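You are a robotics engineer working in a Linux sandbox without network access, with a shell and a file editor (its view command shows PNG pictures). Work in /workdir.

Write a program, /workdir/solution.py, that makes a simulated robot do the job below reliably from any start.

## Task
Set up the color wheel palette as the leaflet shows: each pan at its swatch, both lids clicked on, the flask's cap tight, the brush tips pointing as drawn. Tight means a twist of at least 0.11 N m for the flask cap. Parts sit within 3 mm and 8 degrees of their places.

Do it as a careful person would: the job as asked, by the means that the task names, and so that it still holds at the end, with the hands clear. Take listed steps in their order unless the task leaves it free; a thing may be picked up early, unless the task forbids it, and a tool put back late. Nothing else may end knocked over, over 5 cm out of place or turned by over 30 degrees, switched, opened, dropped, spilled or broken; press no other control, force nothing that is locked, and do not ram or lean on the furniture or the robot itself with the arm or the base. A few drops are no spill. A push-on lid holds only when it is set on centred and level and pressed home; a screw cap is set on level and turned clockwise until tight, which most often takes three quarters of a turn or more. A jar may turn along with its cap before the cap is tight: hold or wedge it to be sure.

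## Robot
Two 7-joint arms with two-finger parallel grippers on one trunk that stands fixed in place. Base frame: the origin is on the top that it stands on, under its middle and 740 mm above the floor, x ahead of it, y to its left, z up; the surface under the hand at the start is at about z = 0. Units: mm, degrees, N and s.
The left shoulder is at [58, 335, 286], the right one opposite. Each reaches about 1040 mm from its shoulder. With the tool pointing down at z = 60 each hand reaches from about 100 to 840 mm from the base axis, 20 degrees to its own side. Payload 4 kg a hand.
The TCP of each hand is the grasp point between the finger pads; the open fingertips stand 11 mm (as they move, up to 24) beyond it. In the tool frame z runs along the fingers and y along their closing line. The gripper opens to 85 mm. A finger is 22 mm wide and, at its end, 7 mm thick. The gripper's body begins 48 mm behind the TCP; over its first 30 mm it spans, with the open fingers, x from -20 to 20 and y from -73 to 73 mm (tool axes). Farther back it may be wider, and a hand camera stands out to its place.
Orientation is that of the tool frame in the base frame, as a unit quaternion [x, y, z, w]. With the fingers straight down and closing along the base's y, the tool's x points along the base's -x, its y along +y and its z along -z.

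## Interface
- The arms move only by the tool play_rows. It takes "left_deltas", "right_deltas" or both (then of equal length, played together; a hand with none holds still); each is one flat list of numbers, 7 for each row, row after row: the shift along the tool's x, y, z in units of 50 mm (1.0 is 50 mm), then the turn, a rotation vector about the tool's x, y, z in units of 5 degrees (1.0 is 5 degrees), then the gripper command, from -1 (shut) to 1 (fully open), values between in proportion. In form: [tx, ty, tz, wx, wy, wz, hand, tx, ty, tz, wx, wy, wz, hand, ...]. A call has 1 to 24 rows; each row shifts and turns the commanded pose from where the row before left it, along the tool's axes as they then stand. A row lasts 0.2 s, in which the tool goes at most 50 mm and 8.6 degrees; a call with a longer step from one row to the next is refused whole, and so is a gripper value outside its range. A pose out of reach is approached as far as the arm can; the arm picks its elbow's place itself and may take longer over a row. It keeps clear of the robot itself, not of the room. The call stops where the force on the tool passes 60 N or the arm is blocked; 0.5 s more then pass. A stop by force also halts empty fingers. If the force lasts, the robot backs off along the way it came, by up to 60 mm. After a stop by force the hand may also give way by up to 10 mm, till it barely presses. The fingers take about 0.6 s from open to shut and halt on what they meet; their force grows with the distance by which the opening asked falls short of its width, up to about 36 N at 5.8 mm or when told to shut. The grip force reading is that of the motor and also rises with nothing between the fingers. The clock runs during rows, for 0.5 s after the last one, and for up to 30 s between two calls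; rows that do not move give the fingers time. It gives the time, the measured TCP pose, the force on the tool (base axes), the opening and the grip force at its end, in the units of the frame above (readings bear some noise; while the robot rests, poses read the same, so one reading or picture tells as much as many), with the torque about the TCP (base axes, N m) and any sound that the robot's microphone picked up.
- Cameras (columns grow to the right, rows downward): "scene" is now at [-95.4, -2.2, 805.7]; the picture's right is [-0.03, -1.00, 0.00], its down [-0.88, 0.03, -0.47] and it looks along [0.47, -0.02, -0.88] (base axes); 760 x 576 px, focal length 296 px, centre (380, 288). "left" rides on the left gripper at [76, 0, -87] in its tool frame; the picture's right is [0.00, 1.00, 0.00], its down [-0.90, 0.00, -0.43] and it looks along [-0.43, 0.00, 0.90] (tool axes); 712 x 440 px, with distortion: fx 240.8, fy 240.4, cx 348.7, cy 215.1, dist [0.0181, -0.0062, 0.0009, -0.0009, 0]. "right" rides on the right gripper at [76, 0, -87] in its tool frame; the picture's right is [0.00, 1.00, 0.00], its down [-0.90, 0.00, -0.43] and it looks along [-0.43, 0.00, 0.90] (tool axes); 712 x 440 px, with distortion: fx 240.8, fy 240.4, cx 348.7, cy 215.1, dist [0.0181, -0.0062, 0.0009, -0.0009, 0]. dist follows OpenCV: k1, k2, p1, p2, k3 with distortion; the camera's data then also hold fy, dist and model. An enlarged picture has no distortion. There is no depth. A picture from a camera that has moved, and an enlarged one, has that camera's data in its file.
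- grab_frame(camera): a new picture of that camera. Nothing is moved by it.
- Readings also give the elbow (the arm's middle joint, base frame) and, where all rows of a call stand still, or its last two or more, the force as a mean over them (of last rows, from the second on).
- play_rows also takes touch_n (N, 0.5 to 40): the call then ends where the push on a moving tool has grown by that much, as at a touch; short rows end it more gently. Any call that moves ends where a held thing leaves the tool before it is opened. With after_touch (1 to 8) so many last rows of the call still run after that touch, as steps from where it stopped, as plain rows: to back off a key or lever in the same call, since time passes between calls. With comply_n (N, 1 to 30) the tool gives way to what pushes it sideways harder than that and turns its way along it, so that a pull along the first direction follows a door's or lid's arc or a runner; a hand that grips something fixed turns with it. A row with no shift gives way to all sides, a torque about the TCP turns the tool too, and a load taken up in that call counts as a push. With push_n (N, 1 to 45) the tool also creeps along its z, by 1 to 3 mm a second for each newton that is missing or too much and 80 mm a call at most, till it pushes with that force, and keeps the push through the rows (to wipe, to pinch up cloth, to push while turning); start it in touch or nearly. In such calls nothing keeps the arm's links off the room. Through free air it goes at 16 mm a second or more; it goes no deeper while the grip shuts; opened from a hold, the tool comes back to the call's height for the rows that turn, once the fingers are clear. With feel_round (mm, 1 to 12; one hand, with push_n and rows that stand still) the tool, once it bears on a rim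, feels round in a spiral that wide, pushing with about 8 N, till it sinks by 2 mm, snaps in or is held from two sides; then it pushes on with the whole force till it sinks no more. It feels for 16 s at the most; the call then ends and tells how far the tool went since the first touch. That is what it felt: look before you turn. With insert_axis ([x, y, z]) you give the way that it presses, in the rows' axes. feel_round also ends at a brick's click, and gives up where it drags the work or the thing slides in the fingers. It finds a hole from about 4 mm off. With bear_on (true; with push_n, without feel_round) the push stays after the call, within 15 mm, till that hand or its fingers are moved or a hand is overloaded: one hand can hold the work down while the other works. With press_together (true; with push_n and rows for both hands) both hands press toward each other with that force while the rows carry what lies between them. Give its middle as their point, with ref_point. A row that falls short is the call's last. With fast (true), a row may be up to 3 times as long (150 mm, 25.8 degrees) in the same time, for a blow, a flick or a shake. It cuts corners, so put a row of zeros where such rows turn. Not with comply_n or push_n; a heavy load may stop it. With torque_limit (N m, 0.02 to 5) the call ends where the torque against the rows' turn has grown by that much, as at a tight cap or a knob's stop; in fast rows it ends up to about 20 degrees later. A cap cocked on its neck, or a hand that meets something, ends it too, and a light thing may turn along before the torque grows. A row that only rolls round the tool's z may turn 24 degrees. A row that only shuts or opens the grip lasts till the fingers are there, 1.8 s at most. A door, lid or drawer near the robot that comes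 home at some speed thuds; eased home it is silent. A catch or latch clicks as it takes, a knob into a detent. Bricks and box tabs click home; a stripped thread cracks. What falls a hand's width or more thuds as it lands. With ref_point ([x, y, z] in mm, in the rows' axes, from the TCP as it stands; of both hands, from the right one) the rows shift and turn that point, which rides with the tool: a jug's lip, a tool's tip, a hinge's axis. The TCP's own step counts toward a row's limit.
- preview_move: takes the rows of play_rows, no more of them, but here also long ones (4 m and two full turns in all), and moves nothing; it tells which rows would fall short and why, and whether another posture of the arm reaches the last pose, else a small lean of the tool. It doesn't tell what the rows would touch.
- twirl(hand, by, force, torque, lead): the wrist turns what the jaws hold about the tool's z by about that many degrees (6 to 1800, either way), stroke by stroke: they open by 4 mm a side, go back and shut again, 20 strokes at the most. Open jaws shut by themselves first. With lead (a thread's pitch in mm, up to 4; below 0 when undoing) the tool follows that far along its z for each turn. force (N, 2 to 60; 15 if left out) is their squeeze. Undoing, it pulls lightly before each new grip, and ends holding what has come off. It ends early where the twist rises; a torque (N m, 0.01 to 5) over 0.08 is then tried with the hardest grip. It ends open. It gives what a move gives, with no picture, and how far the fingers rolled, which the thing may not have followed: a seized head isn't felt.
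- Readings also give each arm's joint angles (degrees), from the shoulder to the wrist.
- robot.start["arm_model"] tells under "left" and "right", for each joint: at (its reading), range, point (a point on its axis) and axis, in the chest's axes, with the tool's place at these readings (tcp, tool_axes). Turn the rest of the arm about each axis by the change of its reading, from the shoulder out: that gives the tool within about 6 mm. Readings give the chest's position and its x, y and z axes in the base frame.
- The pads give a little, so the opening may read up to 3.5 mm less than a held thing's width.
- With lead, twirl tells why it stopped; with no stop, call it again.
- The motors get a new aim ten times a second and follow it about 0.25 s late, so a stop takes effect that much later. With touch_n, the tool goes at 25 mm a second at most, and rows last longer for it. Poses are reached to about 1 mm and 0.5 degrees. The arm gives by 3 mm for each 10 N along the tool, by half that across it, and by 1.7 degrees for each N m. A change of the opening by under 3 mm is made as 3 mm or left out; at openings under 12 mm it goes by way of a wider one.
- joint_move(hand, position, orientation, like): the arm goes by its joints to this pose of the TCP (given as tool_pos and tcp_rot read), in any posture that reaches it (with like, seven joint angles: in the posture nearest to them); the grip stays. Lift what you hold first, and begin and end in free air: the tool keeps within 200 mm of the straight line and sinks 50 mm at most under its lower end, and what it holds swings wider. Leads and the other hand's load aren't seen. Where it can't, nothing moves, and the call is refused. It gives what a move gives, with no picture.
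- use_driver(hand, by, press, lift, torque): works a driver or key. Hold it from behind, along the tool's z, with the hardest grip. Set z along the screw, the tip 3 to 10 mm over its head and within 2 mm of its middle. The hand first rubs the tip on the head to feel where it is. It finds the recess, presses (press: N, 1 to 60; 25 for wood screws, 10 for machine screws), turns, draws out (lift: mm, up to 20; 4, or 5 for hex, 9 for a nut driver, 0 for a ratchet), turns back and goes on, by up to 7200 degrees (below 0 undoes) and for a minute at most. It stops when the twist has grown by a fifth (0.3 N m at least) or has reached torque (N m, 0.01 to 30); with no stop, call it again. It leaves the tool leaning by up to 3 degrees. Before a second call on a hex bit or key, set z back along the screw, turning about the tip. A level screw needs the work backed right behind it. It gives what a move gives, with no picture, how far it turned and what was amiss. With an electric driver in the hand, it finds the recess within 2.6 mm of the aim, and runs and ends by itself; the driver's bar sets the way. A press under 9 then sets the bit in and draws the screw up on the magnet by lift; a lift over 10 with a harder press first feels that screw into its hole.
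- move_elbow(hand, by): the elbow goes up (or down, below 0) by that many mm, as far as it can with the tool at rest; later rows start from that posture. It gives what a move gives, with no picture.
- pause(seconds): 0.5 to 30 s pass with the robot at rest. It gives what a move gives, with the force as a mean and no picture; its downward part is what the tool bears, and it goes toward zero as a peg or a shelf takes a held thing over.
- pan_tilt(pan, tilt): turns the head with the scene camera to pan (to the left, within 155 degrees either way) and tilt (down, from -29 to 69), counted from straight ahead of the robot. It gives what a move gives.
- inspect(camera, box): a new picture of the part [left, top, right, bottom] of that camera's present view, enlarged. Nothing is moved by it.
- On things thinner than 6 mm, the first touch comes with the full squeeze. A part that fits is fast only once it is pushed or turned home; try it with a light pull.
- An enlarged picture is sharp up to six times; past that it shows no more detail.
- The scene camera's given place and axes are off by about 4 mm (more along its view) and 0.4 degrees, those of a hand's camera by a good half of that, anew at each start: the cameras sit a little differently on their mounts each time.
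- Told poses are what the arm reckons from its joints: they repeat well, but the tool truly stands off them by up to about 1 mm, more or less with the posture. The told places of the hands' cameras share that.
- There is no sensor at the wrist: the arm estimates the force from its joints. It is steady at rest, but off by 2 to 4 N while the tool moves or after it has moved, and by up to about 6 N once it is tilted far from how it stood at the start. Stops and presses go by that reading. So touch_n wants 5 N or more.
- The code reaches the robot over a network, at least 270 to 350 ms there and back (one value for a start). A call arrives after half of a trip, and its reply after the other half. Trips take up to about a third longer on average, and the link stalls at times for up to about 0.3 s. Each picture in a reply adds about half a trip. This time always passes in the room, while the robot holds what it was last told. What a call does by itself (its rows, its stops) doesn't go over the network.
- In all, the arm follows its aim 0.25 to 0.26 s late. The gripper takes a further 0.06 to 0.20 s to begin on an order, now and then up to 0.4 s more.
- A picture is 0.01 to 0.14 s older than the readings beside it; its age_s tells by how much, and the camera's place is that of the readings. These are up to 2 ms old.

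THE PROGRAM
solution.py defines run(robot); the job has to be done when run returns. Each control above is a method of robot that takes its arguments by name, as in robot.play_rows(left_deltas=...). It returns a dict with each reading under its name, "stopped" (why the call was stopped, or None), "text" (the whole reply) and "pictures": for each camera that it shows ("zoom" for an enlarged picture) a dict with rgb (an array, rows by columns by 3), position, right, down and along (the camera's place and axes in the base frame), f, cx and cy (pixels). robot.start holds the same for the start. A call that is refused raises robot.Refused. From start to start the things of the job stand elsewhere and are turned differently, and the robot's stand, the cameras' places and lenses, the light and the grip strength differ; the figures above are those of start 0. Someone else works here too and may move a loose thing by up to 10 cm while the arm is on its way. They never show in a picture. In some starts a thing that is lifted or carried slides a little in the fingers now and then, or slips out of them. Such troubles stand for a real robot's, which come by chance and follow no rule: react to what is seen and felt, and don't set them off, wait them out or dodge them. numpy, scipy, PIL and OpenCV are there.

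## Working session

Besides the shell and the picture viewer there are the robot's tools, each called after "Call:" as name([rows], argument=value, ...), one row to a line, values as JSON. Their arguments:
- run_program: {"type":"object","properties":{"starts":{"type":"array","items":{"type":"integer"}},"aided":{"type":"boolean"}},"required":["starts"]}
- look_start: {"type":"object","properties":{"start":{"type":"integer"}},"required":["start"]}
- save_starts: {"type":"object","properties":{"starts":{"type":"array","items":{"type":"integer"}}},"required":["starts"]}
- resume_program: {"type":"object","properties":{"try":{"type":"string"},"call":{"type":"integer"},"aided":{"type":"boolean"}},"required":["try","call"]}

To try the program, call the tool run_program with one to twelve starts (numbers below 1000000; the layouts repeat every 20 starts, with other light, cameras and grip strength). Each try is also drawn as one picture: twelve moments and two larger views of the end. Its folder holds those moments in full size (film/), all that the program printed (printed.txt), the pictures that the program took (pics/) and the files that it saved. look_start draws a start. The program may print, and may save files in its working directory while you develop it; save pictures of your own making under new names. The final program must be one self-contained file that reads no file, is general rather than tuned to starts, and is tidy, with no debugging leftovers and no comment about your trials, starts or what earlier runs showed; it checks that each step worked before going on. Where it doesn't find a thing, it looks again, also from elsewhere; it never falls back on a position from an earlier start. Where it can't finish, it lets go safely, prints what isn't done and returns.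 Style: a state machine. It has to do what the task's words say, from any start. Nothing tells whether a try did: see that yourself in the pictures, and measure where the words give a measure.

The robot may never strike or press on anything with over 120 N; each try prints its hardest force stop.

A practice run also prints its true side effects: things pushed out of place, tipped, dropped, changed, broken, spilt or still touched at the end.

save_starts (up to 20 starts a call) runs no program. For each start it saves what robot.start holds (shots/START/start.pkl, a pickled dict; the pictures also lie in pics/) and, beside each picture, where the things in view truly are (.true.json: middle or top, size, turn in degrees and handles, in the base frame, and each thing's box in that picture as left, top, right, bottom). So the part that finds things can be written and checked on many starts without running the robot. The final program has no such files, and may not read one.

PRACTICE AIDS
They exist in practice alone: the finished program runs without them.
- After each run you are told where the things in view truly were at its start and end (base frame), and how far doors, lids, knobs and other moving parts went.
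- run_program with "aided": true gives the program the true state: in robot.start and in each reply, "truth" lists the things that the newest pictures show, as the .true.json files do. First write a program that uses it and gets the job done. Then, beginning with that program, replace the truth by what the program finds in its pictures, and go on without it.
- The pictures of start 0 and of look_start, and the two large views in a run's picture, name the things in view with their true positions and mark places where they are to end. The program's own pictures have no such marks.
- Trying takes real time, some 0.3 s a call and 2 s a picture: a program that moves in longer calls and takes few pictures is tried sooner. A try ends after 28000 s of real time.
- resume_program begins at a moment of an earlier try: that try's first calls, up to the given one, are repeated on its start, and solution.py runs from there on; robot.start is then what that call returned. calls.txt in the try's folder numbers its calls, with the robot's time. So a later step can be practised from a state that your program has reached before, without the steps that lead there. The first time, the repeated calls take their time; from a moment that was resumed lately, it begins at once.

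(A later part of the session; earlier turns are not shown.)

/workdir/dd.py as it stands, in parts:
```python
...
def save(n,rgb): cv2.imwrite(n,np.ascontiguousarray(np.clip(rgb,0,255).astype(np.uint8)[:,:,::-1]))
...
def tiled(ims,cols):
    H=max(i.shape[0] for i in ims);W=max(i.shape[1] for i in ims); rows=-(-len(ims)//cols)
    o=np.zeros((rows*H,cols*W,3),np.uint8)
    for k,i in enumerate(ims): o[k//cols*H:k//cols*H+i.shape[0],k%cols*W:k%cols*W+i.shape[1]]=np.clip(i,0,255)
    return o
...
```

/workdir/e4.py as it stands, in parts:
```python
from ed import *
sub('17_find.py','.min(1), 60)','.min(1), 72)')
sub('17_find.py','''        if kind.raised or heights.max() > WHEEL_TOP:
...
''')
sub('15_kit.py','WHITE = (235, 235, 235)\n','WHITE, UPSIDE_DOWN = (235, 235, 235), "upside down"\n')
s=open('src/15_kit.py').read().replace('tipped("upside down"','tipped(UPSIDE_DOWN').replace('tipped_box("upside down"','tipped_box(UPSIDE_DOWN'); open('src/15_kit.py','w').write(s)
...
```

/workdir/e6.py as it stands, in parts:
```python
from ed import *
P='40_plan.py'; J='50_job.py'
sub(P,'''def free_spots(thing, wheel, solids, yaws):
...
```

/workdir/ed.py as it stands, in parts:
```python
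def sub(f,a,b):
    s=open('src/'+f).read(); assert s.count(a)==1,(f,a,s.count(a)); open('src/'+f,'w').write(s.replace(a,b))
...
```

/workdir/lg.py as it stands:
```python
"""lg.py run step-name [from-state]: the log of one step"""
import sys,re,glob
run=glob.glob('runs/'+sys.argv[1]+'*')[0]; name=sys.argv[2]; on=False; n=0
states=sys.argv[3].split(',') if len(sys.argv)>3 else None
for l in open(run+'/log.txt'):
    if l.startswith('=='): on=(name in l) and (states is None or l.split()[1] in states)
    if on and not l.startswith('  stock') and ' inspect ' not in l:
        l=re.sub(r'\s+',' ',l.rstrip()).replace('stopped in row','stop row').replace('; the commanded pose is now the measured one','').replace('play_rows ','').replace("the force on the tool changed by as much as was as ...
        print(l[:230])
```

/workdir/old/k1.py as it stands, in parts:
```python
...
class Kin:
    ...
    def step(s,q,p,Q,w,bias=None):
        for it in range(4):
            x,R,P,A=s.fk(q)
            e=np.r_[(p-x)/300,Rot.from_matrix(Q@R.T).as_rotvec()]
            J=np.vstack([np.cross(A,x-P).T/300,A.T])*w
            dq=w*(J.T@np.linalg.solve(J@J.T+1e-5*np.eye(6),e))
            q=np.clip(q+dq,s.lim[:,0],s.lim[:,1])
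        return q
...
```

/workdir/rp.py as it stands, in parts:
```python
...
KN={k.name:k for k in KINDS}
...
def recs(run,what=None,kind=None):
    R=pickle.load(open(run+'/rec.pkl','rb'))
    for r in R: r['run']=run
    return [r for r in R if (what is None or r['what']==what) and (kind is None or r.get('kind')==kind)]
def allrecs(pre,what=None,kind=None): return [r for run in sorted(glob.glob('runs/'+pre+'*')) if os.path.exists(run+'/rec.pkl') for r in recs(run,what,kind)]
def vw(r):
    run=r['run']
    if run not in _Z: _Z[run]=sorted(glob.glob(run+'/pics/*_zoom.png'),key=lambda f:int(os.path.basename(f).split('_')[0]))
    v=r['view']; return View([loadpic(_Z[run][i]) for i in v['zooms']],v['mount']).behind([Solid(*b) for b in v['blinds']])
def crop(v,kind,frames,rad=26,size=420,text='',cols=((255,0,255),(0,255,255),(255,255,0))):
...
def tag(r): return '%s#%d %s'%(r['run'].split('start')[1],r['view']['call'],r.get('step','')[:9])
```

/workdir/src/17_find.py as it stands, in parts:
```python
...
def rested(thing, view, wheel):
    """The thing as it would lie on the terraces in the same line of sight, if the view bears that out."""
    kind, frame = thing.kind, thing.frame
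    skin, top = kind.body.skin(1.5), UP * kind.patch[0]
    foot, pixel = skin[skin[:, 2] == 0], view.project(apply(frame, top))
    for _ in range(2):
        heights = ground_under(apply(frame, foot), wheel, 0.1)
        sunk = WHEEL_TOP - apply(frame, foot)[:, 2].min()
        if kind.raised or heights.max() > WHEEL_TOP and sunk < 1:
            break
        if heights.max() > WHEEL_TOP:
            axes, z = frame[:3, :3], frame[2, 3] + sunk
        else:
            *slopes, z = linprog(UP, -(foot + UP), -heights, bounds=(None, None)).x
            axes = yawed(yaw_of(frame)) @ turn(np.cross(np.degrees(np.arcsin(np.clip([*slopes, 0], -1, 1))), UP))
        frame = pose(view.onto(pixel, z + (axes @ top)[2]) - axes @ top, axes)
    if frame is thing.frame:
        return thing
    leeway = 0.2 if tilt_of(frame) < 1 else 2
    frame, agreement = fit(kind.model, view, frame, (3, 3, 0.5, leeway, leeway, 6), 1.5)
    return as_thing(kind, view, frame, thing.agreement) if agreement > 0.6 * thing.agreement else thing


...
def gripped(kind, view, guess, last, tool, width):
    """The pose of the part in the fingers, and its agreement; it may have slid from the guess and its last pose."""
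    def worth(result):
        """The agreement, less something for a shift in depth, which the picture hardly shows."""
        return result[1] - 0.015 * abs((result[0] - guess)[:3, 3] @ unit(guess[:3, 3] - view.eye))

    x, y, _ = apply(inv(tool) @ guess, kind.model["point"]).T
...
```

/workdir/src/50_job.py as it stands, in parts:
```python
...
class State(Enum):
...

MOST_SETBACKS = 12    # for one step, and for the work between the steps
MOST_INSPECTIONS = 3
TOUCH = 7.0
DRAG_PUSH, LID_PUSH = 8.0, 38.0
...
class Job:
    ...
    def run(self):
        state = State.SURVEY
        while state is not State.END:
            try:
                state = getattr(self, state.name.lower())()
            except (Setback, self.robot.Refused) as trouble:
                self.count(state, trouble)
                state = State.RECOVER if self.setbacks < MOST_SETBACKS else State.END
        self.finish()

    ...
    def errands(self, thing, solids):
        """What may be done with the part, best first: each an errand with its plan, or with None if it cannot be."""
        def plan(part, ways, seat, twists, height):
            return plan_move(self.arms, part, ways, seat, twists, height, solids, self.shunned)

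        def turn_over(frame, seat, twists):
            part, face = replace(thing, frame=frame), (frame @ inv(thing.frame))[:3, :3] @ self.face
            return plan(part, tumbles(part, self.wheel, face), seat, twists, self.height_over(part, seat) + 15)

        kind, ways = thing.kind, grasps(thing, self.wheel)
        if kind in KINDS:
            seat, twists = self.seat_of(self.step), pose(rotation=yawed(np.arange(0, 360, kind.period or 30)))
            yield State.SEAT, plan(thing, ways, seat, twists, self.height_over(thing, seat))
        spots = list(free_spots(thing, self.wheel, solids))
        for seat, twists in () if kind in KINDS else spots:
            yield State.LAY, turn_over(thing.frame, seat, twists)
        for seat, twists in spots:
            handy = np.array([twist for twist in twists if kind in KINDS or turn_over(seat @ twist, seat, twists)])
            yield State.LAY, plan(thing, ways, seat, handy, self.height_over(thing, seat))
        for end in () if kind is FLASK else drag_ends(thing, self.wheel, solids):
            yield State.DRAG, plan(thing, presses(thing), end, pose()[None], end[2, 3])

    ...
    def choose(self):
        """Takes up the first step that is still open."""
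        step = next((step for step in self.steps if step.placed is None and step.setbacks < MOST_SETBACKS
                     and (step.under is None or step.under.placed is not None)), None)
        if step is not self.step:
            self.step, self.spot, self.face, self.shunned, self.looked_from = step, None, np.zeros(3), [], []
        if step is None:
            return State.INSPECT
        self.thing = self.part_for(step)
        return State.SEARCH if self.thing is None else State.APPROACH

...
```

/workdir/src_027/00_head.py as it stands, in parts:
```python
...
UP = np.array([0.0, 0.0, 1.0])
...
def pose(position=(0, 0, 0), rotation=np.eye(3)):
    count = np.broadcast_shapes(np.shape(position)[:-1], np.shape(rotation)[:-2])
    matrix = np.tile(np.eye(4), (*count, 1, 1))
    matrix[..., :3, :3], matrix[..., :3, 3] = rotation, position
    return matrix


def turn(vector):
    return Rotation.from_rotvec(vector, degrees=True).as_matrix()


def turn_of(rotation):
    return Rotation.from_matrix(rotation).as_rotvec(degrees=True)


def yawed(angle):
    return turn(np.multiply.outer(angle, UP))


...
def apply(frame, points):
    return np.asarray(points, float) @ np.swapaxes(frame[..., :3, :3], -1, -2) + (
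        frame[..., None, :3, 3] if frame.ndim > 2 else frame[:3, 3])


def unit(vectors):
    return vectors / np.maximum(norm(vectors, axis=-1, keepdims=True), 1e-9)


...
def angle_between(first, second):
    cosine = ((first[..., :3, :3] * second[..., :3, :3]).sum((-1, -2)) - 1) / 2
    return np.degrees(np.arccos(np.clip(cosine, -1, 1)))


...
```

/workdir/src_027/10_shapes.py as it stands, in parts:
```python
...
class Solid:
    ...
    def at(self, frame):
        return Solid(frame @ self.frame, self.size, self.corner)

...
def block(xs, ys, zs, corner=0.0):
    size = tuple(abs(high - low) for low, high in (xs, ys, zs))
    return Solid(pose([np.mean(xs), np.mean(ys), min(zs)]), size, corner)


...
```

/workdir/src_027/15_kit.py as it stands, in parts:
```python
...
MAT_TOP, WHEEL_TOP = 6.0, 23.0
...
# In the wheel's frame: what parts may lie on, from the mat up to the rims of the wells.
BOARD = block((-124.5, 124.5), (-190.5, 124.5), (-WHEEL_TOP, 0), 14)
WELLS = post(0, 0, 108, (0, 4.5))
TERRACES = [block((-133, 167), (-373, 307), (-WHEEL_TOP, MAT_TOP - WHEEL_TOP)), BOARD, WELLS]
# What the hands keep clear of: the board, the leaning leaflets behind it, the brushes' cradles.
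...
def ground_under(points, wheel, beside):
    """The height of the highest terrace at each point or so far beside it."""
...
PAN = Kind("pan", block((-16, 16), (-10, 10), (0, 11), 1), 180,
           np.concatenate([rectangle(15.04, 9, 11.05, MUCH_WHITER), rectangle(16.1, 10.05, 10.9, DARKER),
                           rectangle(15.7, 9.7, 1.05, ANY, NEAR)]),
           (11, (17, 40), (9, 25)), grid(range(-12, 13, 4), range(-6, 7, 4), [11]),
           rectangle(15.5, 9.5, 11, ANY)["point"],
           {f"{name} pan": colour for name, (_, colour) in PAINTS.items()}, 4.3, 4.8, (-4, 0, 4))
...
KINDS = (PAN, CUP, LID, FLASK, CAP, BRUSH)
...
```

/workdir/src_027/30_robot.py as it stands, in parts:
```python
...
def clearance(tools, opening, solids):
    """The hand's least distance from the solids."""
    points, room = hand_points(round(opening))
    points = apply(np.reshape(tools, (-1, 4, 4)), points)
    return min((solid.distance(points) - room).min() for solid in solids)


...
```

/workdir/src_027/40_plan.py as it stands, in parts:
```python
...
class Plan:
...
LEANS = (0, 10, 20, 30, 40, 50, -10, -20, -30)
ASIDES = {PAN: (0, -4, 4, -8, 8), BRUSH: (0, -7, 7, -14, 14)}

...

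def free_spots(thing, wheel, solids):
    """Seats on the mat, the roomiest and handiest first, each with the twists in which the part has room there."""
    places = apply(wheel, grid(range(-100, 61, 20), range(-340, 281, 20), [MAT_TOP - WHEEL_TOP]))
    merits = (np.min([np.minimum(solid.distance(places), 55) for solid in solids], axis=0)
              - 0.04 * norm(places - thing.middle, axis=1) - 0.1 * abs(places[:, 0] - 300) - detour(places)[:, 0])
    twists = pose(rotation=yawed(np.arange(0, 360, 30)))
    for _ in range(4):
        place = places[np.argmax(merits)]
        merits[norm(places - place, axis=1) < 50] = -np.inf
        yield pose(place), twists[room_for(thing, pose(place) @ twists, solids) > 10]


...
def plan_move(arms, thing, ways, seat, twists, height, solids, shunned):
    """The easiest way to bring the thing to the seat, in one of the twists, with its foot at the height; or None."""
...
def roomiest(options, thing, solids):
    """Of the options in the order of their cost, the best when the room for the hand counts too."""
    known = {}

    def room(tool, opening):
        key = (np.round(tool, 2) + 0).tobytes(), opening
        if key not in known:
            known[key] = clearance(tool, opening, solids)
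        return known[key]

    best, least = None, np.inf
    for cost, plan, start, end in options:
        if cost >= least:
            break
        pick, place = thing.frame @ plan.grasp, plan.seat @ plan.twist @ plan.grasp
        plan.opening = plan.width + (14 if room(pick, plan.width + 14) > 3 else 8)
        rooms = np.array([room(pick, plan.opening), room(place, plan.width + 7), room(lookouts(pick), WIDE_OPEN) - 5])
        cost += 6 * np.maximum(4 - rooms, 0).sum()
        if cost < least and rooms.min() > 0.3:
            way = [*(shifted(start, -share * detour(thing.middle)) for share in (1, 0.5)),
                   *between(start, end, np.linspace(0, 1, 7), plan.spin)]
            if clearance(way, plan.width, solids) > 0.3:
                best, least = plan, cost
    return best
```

View /workdir/v/d5.png

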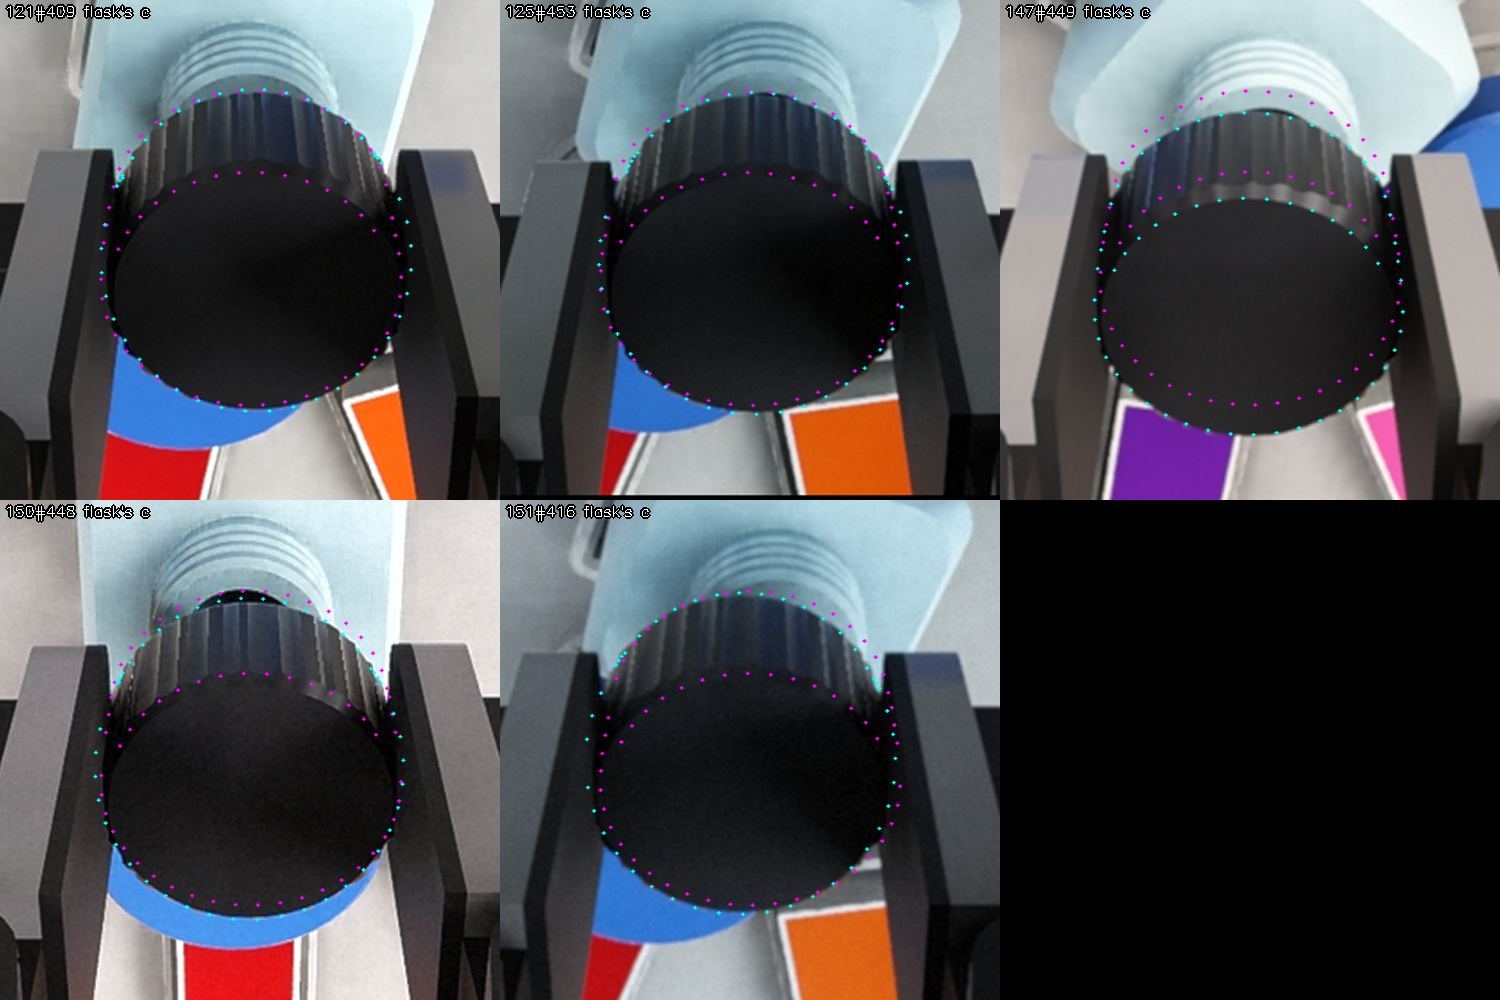

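```bash
cd /workdir && python lg.py 028_start149 "ochre pan" DRAG | cut -c1-260 | head -32; cat > g9.py <<'E'
from rp import *
run='runs/028_start149'
R=[r for r in recs(run,'stock') if 74<r['view']['call']<150 and len(r['view']['zooms'])==1]
ims=[]
for r in R[:6]:
    v=vw(r); ims.append(crop(v,PAN,[pose([270,305,6])],60,400,tag(r),cols=(None,)))
save('v/d5.png',tiled(ims,3))
E
python g9.py
```

```text
== DRAG ochre pan (real 232 cpu 46)
 #89 l n5 p[280.1, 310.4, 58.0] F[-0.7, 0.4, 0.7] w0.0 t212
 #90 l n15 {'touch_n': 7.0} p[278.4, 308.7, 50.5] F[-0.5, 1.7, 1.8] w0.0 t214 stop row 6 (left hand): TOUCH
 #91 l n9 {'push_n': 8.0} p[266.4, 329.7, 47.3] F[0.6, 1.2, 4.8] w0.0 t217
!! SETBACK DRAG it is drawn into the open
 #92 l n4 p[266.0, 329.1, 160.8] F[-0.5, 0.8, -0.2] w0.0 t218
 #93 l n1 p[266.6, 328.4, 161.0] F[-0.8, 0.4, -0.7] w85.1 t220
== DRAG ochre pan (real 286 cpu 63)
 #106 l n5 p[279.6, 309.7, 56.6] F[0.0, 0.2, -0.3] w0.0 t278
 #107 l n15 {'touch_n': 7.0} p[279.3, 308.4, 49.8] F[-0.5, -0.3, 1.2] w0.0 t280 stop row 6 (left hand): TOUCH
 #108 l n9 {'push_n': 8.0} p[265.8, 329.6, 47.4] F[0.4, -0.8, 1.1] w0.0 t283
!! SETBACK DRAG it is drawn into the open
 #109 l n4 p[265.3, 328.8, 161.5] F[0.0, 0.5, -0.3] w0.0 t284
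 #110 l n1 p[265.4, 328.8, 161.7] F[0.1, 0.3, -0.2] w85.1 t286
== DRAG ochre pan (real 328 cpu 81)
 #123 l n5 p[282.4, 310.0, 56.3] F[-0.3, 0.0, 1.0] w0.0 t325
 #124 l n15 {'touch_n': 7.0} p[280.9, 308.0, 49.1] F[-0.2, 0.9, 1.2] w0.0 t327 stop row 7 (left hand): TOUCH
 #125 l n9 {'push_n': 8.0} p[268.1, 328.9, 47.8] F[2.0, -3.0, 6.8] w0.0 t330
!! SETBACK DRAG it is drawn into the open
 #126 l n4 p[266.5, 330.4, 160.9] F[-0.3, 0.6, -2.0] w0.0 t332
 #127 l n1 p[266.5, 330.3, 160.6] F[-0.5, 0.7, -1.3] w85.1 t333
== DRAG ochre pan (real 365 cpu 93)
 #141 l n5 p[274.7, 313.8, 56.0] F[-0.7, -0.2, 1.1] w0.0 t362
 #142 l n15 {'touch_n': 7.0} p[273.1, 314.2, 49.9] F[0.3, 0.6, 2.8] w0.0 t364 stop row 6 (left hand): TOUCH
 #143 l n9 {'push_n': 8.0} p[271.5, 339.1, 44.6] F[-1.1, -0.5, 1.0] w0.0 t367
!! SETBACK DRAG it is drawn into the open
 #144 l n4 p[272.2, 339.9, 162.0] F[0.3, 0.1, -0.3] w0.0 t368
 #145 l n1 p[271.9, 339.6, 162.1] F[0.2, 0.3, 0.2] w85.1 t370
```

View /workdir/v/d5.png

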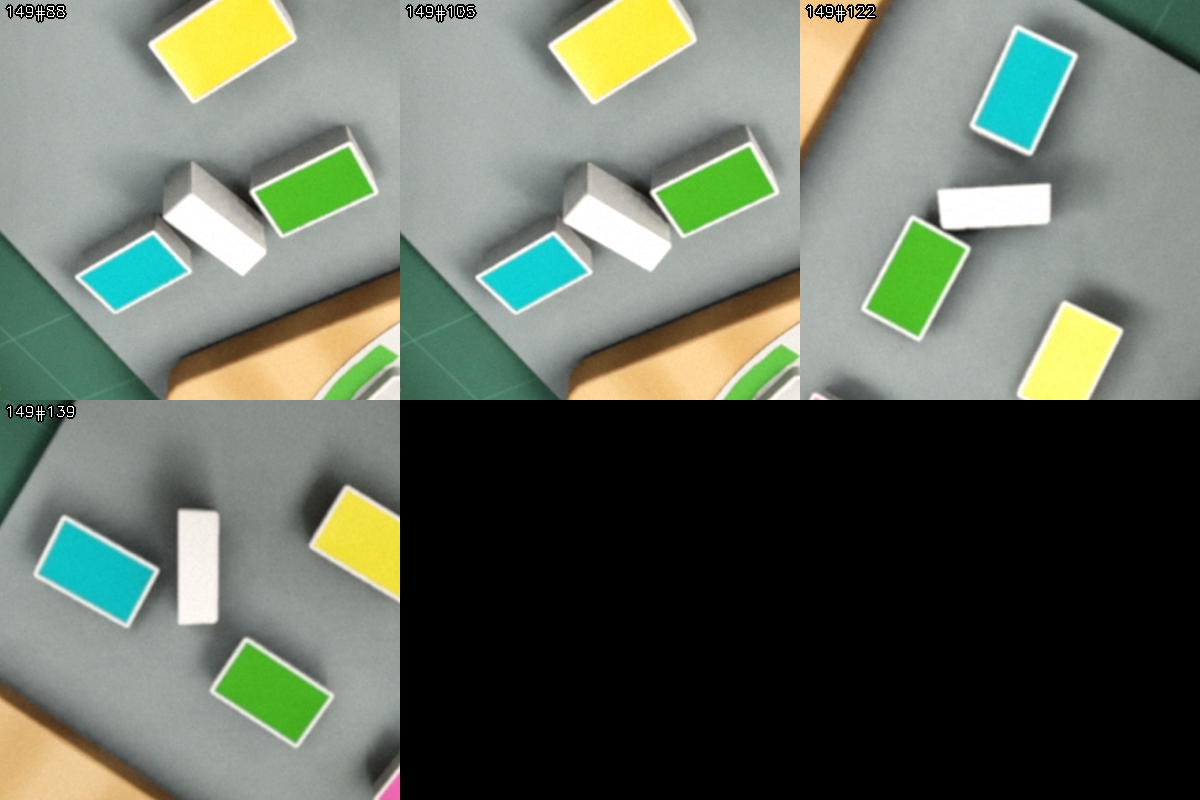

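```bash
cd /workdir && cp -r src src_028 && cat > e_.py <<'E'
from ed import *
# resting pose
sub('17_find.py','''        heights = ground_under(apply(frame, foot), wheel, 0.1)
''','''        heights = ground_under(apply(frame, 0.92 * foot), wheel, 0.1)
''')
sub('17_find.py','''            *slopes, z = linprog(UP, -(foot + UP), -heights, bounds=(None, None)).x
''','''            plumb = -0.75 * kind.body.size[2] * frame[2, :2] / frame[2, 2]    # where its weight bears on its foot
            *slopes, z = linprog([*plumb, 1], -(foot + UP), -heights, bounds=(None, None)).x
''')
# held pose
sub('17_find.py','''        """The agreement, less something for a shift in depth, which the picture hardly shows."""
        return result[1] - 0.015 * abs((result[0] - guess)[:3, 3] @ unit(guess[:3, 3] - view.eye))
''','''        """The agreement, less something for a turn and for a shift in depth, which the picture hardly shows."""
        depth = (result[0] - guess)[:3, 3] @ unit(guess[:3, 3] - view.eye)
        return result[1] - 0.015 * abs(depth) - 0.008 * max(angle_between(result[0], guess) - 4, 0)
''')
# the mat
sub('15_kit.py','''BOARD = block((-124.5, 124.5)''','''MAT = block((-133, 167), (-373, 307), (-WHEEL_TOP, MAT_TOP - WHEEL_TOP))
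BOARD = block((-124.5, 124.5)''')
sub('15_kit.py','''TERRACES = [block((-133, 167), (-373, 307), (-WHEEL_TOP, MAT_TOP - WHEEL_TOP)), BOARD, WELLS]''','''TERRACES = [MAT, BOARD, WELLS]''')
sub('50_job.py','''            return plan_move(self.arms, part, ways, seat, twists, height, solids, self.shunned)''',
'''            return plan_move(self.arms, part, ways, seat, twists, height, [*solids, MAT.at(self.wheel)], self.shunned)''')
# pitch errors at the seat
sub('40_plan.py','''ASIDES = {''','''ROCKED = pose(rotation=turn([[0, -4, 0], [0, 4, 0]]))    # the tool when it makes up for a part's pitch in it
ASIDES = {''')
sub('40_plan.py','''        if cost < least and rooms.min() > 0.3:
            way =''','''        if cost < least and rooms.min() > 0.3:
            cost += 20 * (room(place @ ROCKED, plan.width) < 0)
            way =''')
sub('40_plan.py','''            if clearance(way, plan.width, solids) > 0.3:
''','''            if cost < least and clearance(way, plan.width, solids) > 0.3:
''')
# varied spots
sub('40_plan.py','''def free_spots(thing, wheel, solids):
    """Seats on the mat, the roomiest and handiest first, each with the twists in which the part has room there."""
''','''def free_spots(thing, wheel, solids, setbacks):
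    """Roomy and handy seats on the mat, others after each setback, with the twists in which the part has room."""
''')
sub('40_plan.py','''    twists = pose(rotation=yawed(np.arange(0, 360, 30)))
    for _ in range(4):
''','''    merits += np.random.default_rng(setbacks).uniform(0, min(3 * setbacks, 35), len(places))
    twists = pose(rotation=yawed(np.arange(0, 360, 30)))
    for _ in range(4):
''')
sub('50_job.py','list(free_spots(thing, self.wheel, solids))','list(free_spots(thing, self.wheel, solids, self.step.setbacks))')
# order and budgets
sub('50_job.py','''MOST_SETBACKS = 12    # for one step, and for the work between the steps
MOST_INSPECTIONS = 3
''','''MOST_SETBACKS = 28    # for one step, and for the work between the steps
PATIENCE = 18    # setbacks after which a step waits for the others of its kind, which may be in its way
MOST_INSPECTIONS = 3
MOST_TIME = 9000.0    # seconds
''')
sub('50_job.py','''                state = State.RECOVER if self.setbacks < MOST_SETBACKS else State.END
''','''                hopeful = self.setbacks < MOST_SETBACKS and self.arm.reply["clock"] < MOST_TIME
                state = State.RECOVER if hopeful else State.END
''')
sub('50_job.py','''        step = next((step for step in self.steps if step.placed is None and step.setbacks < MOST_SETBACKS
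                     and (step.under is None or step.under.placed is not None)), None)
''','''        step = min((step for step in self.steps if step.placed is None and step.setbacks < MOST_SETBACKS
                    and (step.under is None or step.under.placed is not None)),
                   key=lambda step: (KINDS.index(step.kind), step.setbacks >= PATIENCE), default=None)
''')
E
python e_.py && awk 'length>120' src/*.py; cat > g10.py <<'E'
from rp import *
from multiprocessing import Pool
def job(r):
    v=vw(r); k=KN[r['kind']]
    f,a=gripped(k,v,r['guess'],r['last'],r['tool'],r['width'])
    t=r['tool']; d=lambda F:np.append((inv(t)@F-inv(t)@r['guess'])[:3,3],turn_of((inv(t)@F@inv(r['guess'])@t)[:3,:3])[1])
    return tag(r),d(r['out'][0]),r['out'][1],d(f),a
if __name__=='__main__':
    R=[r for p in ('021','026','028') for r in allrecs(p,'held')]
    R=[r for r in R if angle_between(r['out'][0],r['guess'])>3.5 or norm((r['out'][0]-r['guess'])[:3,3])>2.5]
    print(len(R))
    with Pool(2) as p:
        for t,d0,a0,d1,a1 in p.map(job,R):
            print(t.ljust(20),d0.round(1),'%.2f'%a0,'->', 'same' if np.abs(d0-d1).max()<0.3 else '%s %.2f'%(d1.round(1),a1))
E
python g10.py
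```

```text
43
114#469 green bru    [-1.2 -0.7  4.1 -1.7] 0.96 -> same
114#472 green bru    [-1.2 -0.7  4.2 -1.9] 1.00 -> same
116#278 left cup     [ 1.  -0.7  0.5  3.6] 0.88 -> same
116#373 flask        [ 0.5 -0.6  5.1  0.9] 0.92 -> same
116#376 flask        [ 0.5 -0.6  5.1  0.9] 0.93 -> same
119#246 umber pan    [-0.7  0.5 -1.8 -6.5] 1.00 -> same
119#249 umber pan    [-1.   0.5 -1.8 -7.5] 0.92 -> same
121#409 flask's c    [  0.    0.4  -3.2 -22.2] 0.98 -> [-0.2  0.5 -0.2 -0.7] 0.83
122#320 left cup'    [-0.2 -0.2 -5.2 -0.6] 1.00 -> same
122#323 left cup'    [-1.8 -0.3 -5.8 -5.6] 0.86 -> same
122#326 left cup'    [-0.6 -0.2 -7.6 -1.1] 0.94 -> same
122#329 left cup'    [-0.4 -0.2 -7.9 -0.8] 0.95 -> same
123#34 scarlet p     [-1.8 -0.6 -2.4 -0.9] 0.92 -> same
123#37 scarlet p     [-1.4 -0.6 -2.8 -0.5] 0.95 -> same
125#453 flask's c    [ -0.4   0.3  -3.2 -22.4] 0.95 -> [-0.5  0.4 -0.2 -0.7] 0.83
126#79 ochre pan     [ -2.   -0.9  -2.8 -17.8] 0.93 -> [-0.2 -1.  -0.2 -2.3] 0.82
126#93 ochre pan     [-0.7 -1.  -0.3 -5.8] 0.99 -> [-0.3 -1.  -0.4 -4.3] 0.99
126#96 ochre pan     [-1.  -1.  -0.1 -6.4] 0.99 -> [-0.3 -1.  -0.3 -3.6] 0.98
129#416 green bru    [-1.2 -1.1  1.9 -1.9] 0.92 -> same
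129#419 green bru    [-1.2 -1.2  2.  -2. ] 0.99 -> same
143#237 umber pan    [-0.5  0.9 -2.3 -7.8] 1.00 -> same
144#305 right cup    [ -2.8   0.2  -2.7 -10.1] 0.81 -> [0.1 0.3 0.  0.8] 0.73
144#308 right cup    [-2.1  0.3 -2.4 -8.5] 0.81 -> same
145#427 flask's c    [-0.7 -1.1 -0.7 -6.1] 0.92 -> [-0.7 -1.  -0.4 -4.6] 0.86
145#430 flask's c    [-0.7 -1.1 -0.7 -6. ] 0.88 -> same
146#45 scarlet p     [-0.8 -0.2 -3.2 -1.1] 0.97 -> same
146#48 scarlet p     [-0.6 -0.2 -3.4 -1. ] 0.86 -> same
146#51 scarlet p     [-0.6 -0.2 -3.4 -1. ] 0.87 -> same
146#55 scarlet p     [-0.6 -0.2 -3.5 -1. ] 0.93 -> same
146#58 scarlet p     [-0.5 -0.2 -3.5 -0.9] 0.88 -> same
146#62 scarlet p     [-0.5 -0.2 -3.6 -0.9] 0.94 -> same
146#100 ochre pan    [ -1.9  -0.2  -3.2 -18. ] 0.89 -> [-0.2 -0.2  0.  -1.5] 0.80
146#123 ochre pan    [ 1.8 -0.2 -2.   5. ] 1.00 -> same
146#597 green bru    [-1.7 -0.1 -2.3 -7.5] 1.00 -> [-0.8 -0.   0.  -0.3] 0.93
147#232 gray pan     [-0.5  0.9 -3.  -0.7] 0.82 -> same
147#235 gray pan     [-0.3  1.  -3.2 -0.3] 0.82 -> same
147#449 flask's c    [-0.2 -0.1 -3.9  0.1] 0.91 -> same
149#482 umber pan    [-2.   0.  -1.3 -8.8] 0.92 -> [-1.   0.1 -0.1 -1.5] 0.86
149#485 umber pan    [-2.   0.1 -1.1 -8.2] 0.95 -> same
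150#448 flask's c    [ -1.1  -0.2  -3.1 -22.5] 0.96 -> [-1.7 -0.1  0.  -4.6] 0.87
151#416 flask's c    [ -0.3  -0.9  -3.5 -23.6] 0.96 -> [-0.6 -0.9 -0.1 -0.8] 0.80
151#462 green bru    [-1.4 -0.8  1.9 -1.7] 0.95 -> same
151#465 green bru    [-1.5 -0.9  2.1 -1.8] 1.00 -> same
```

```bash
cd /workdir && ls && wc -l src/*.py && cat mk.sh && grep -n "0.008" -n src/*.py
```

```text
a3.py
a4.py
a6.py
a8.py
a9.py
b1.py
b10.py
b2.py
b3.py
b4.py
b5.py
b6.py
b7.py
b8.py
b9.py
c1.py
cands.pkl
chk.py
col.pkl
col2.pkl
d0.txt
d1.txt
d8.py
dd.py
dev.py
dv.py
e1.py
e2.py
e3.py
e4.py
e5.py
e6.py
e_.py
ed.py
f1.py
f2.py
f3.py
f4.py
f5.py
f6.py
f7.py
g1.py
g10.py
g2.py
g3.py
g4.py
g5.py
g6.py
g7.py
g8.py
g9.py
inj.py
inj2.py
inj3.py
lay.pkl
lg.py
lib0.py
lib1.py
mk.sh
off0.pkl
old
p2.py
p3.py
p4.py
p5.py
p6.py
p7.py
p8.py
pics
rec0.pkl
rec1.pkl
rest.pkl
rp.py
runs
s1.py
shots
solution.py
src
src_016
src_018
src_021
src_026
src_027
src_028
start0
t1.py
t10.py
t2.py
t3.py
t4.py
t5.py
t6.py
t7.py
t8.py
t9.py
tile.py
tilt.pkl
v
   91 src/00_head.py
  245 src/10_shapes.py
  185 src/15_kit.py
  295 src/17_find.py
   73 src/20_chain.py
  224 src/30_robot.py
  170 src/40_plan.py
  551 src/50_job.py
 1834 total
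#!/bin/sh
# mk.sh [dev|extra files]: builds solution.py
cd /workdir; cat src/*.py "$@" > solution.py; python -m pyflakes solution.py 2>/dev/null; python -c "import solution"
src/17_find.py:247:        return result[1] - 0.015 * abs(depth) - 0.008 * max(angle_between(result[0], guess) - 4, 0)
```

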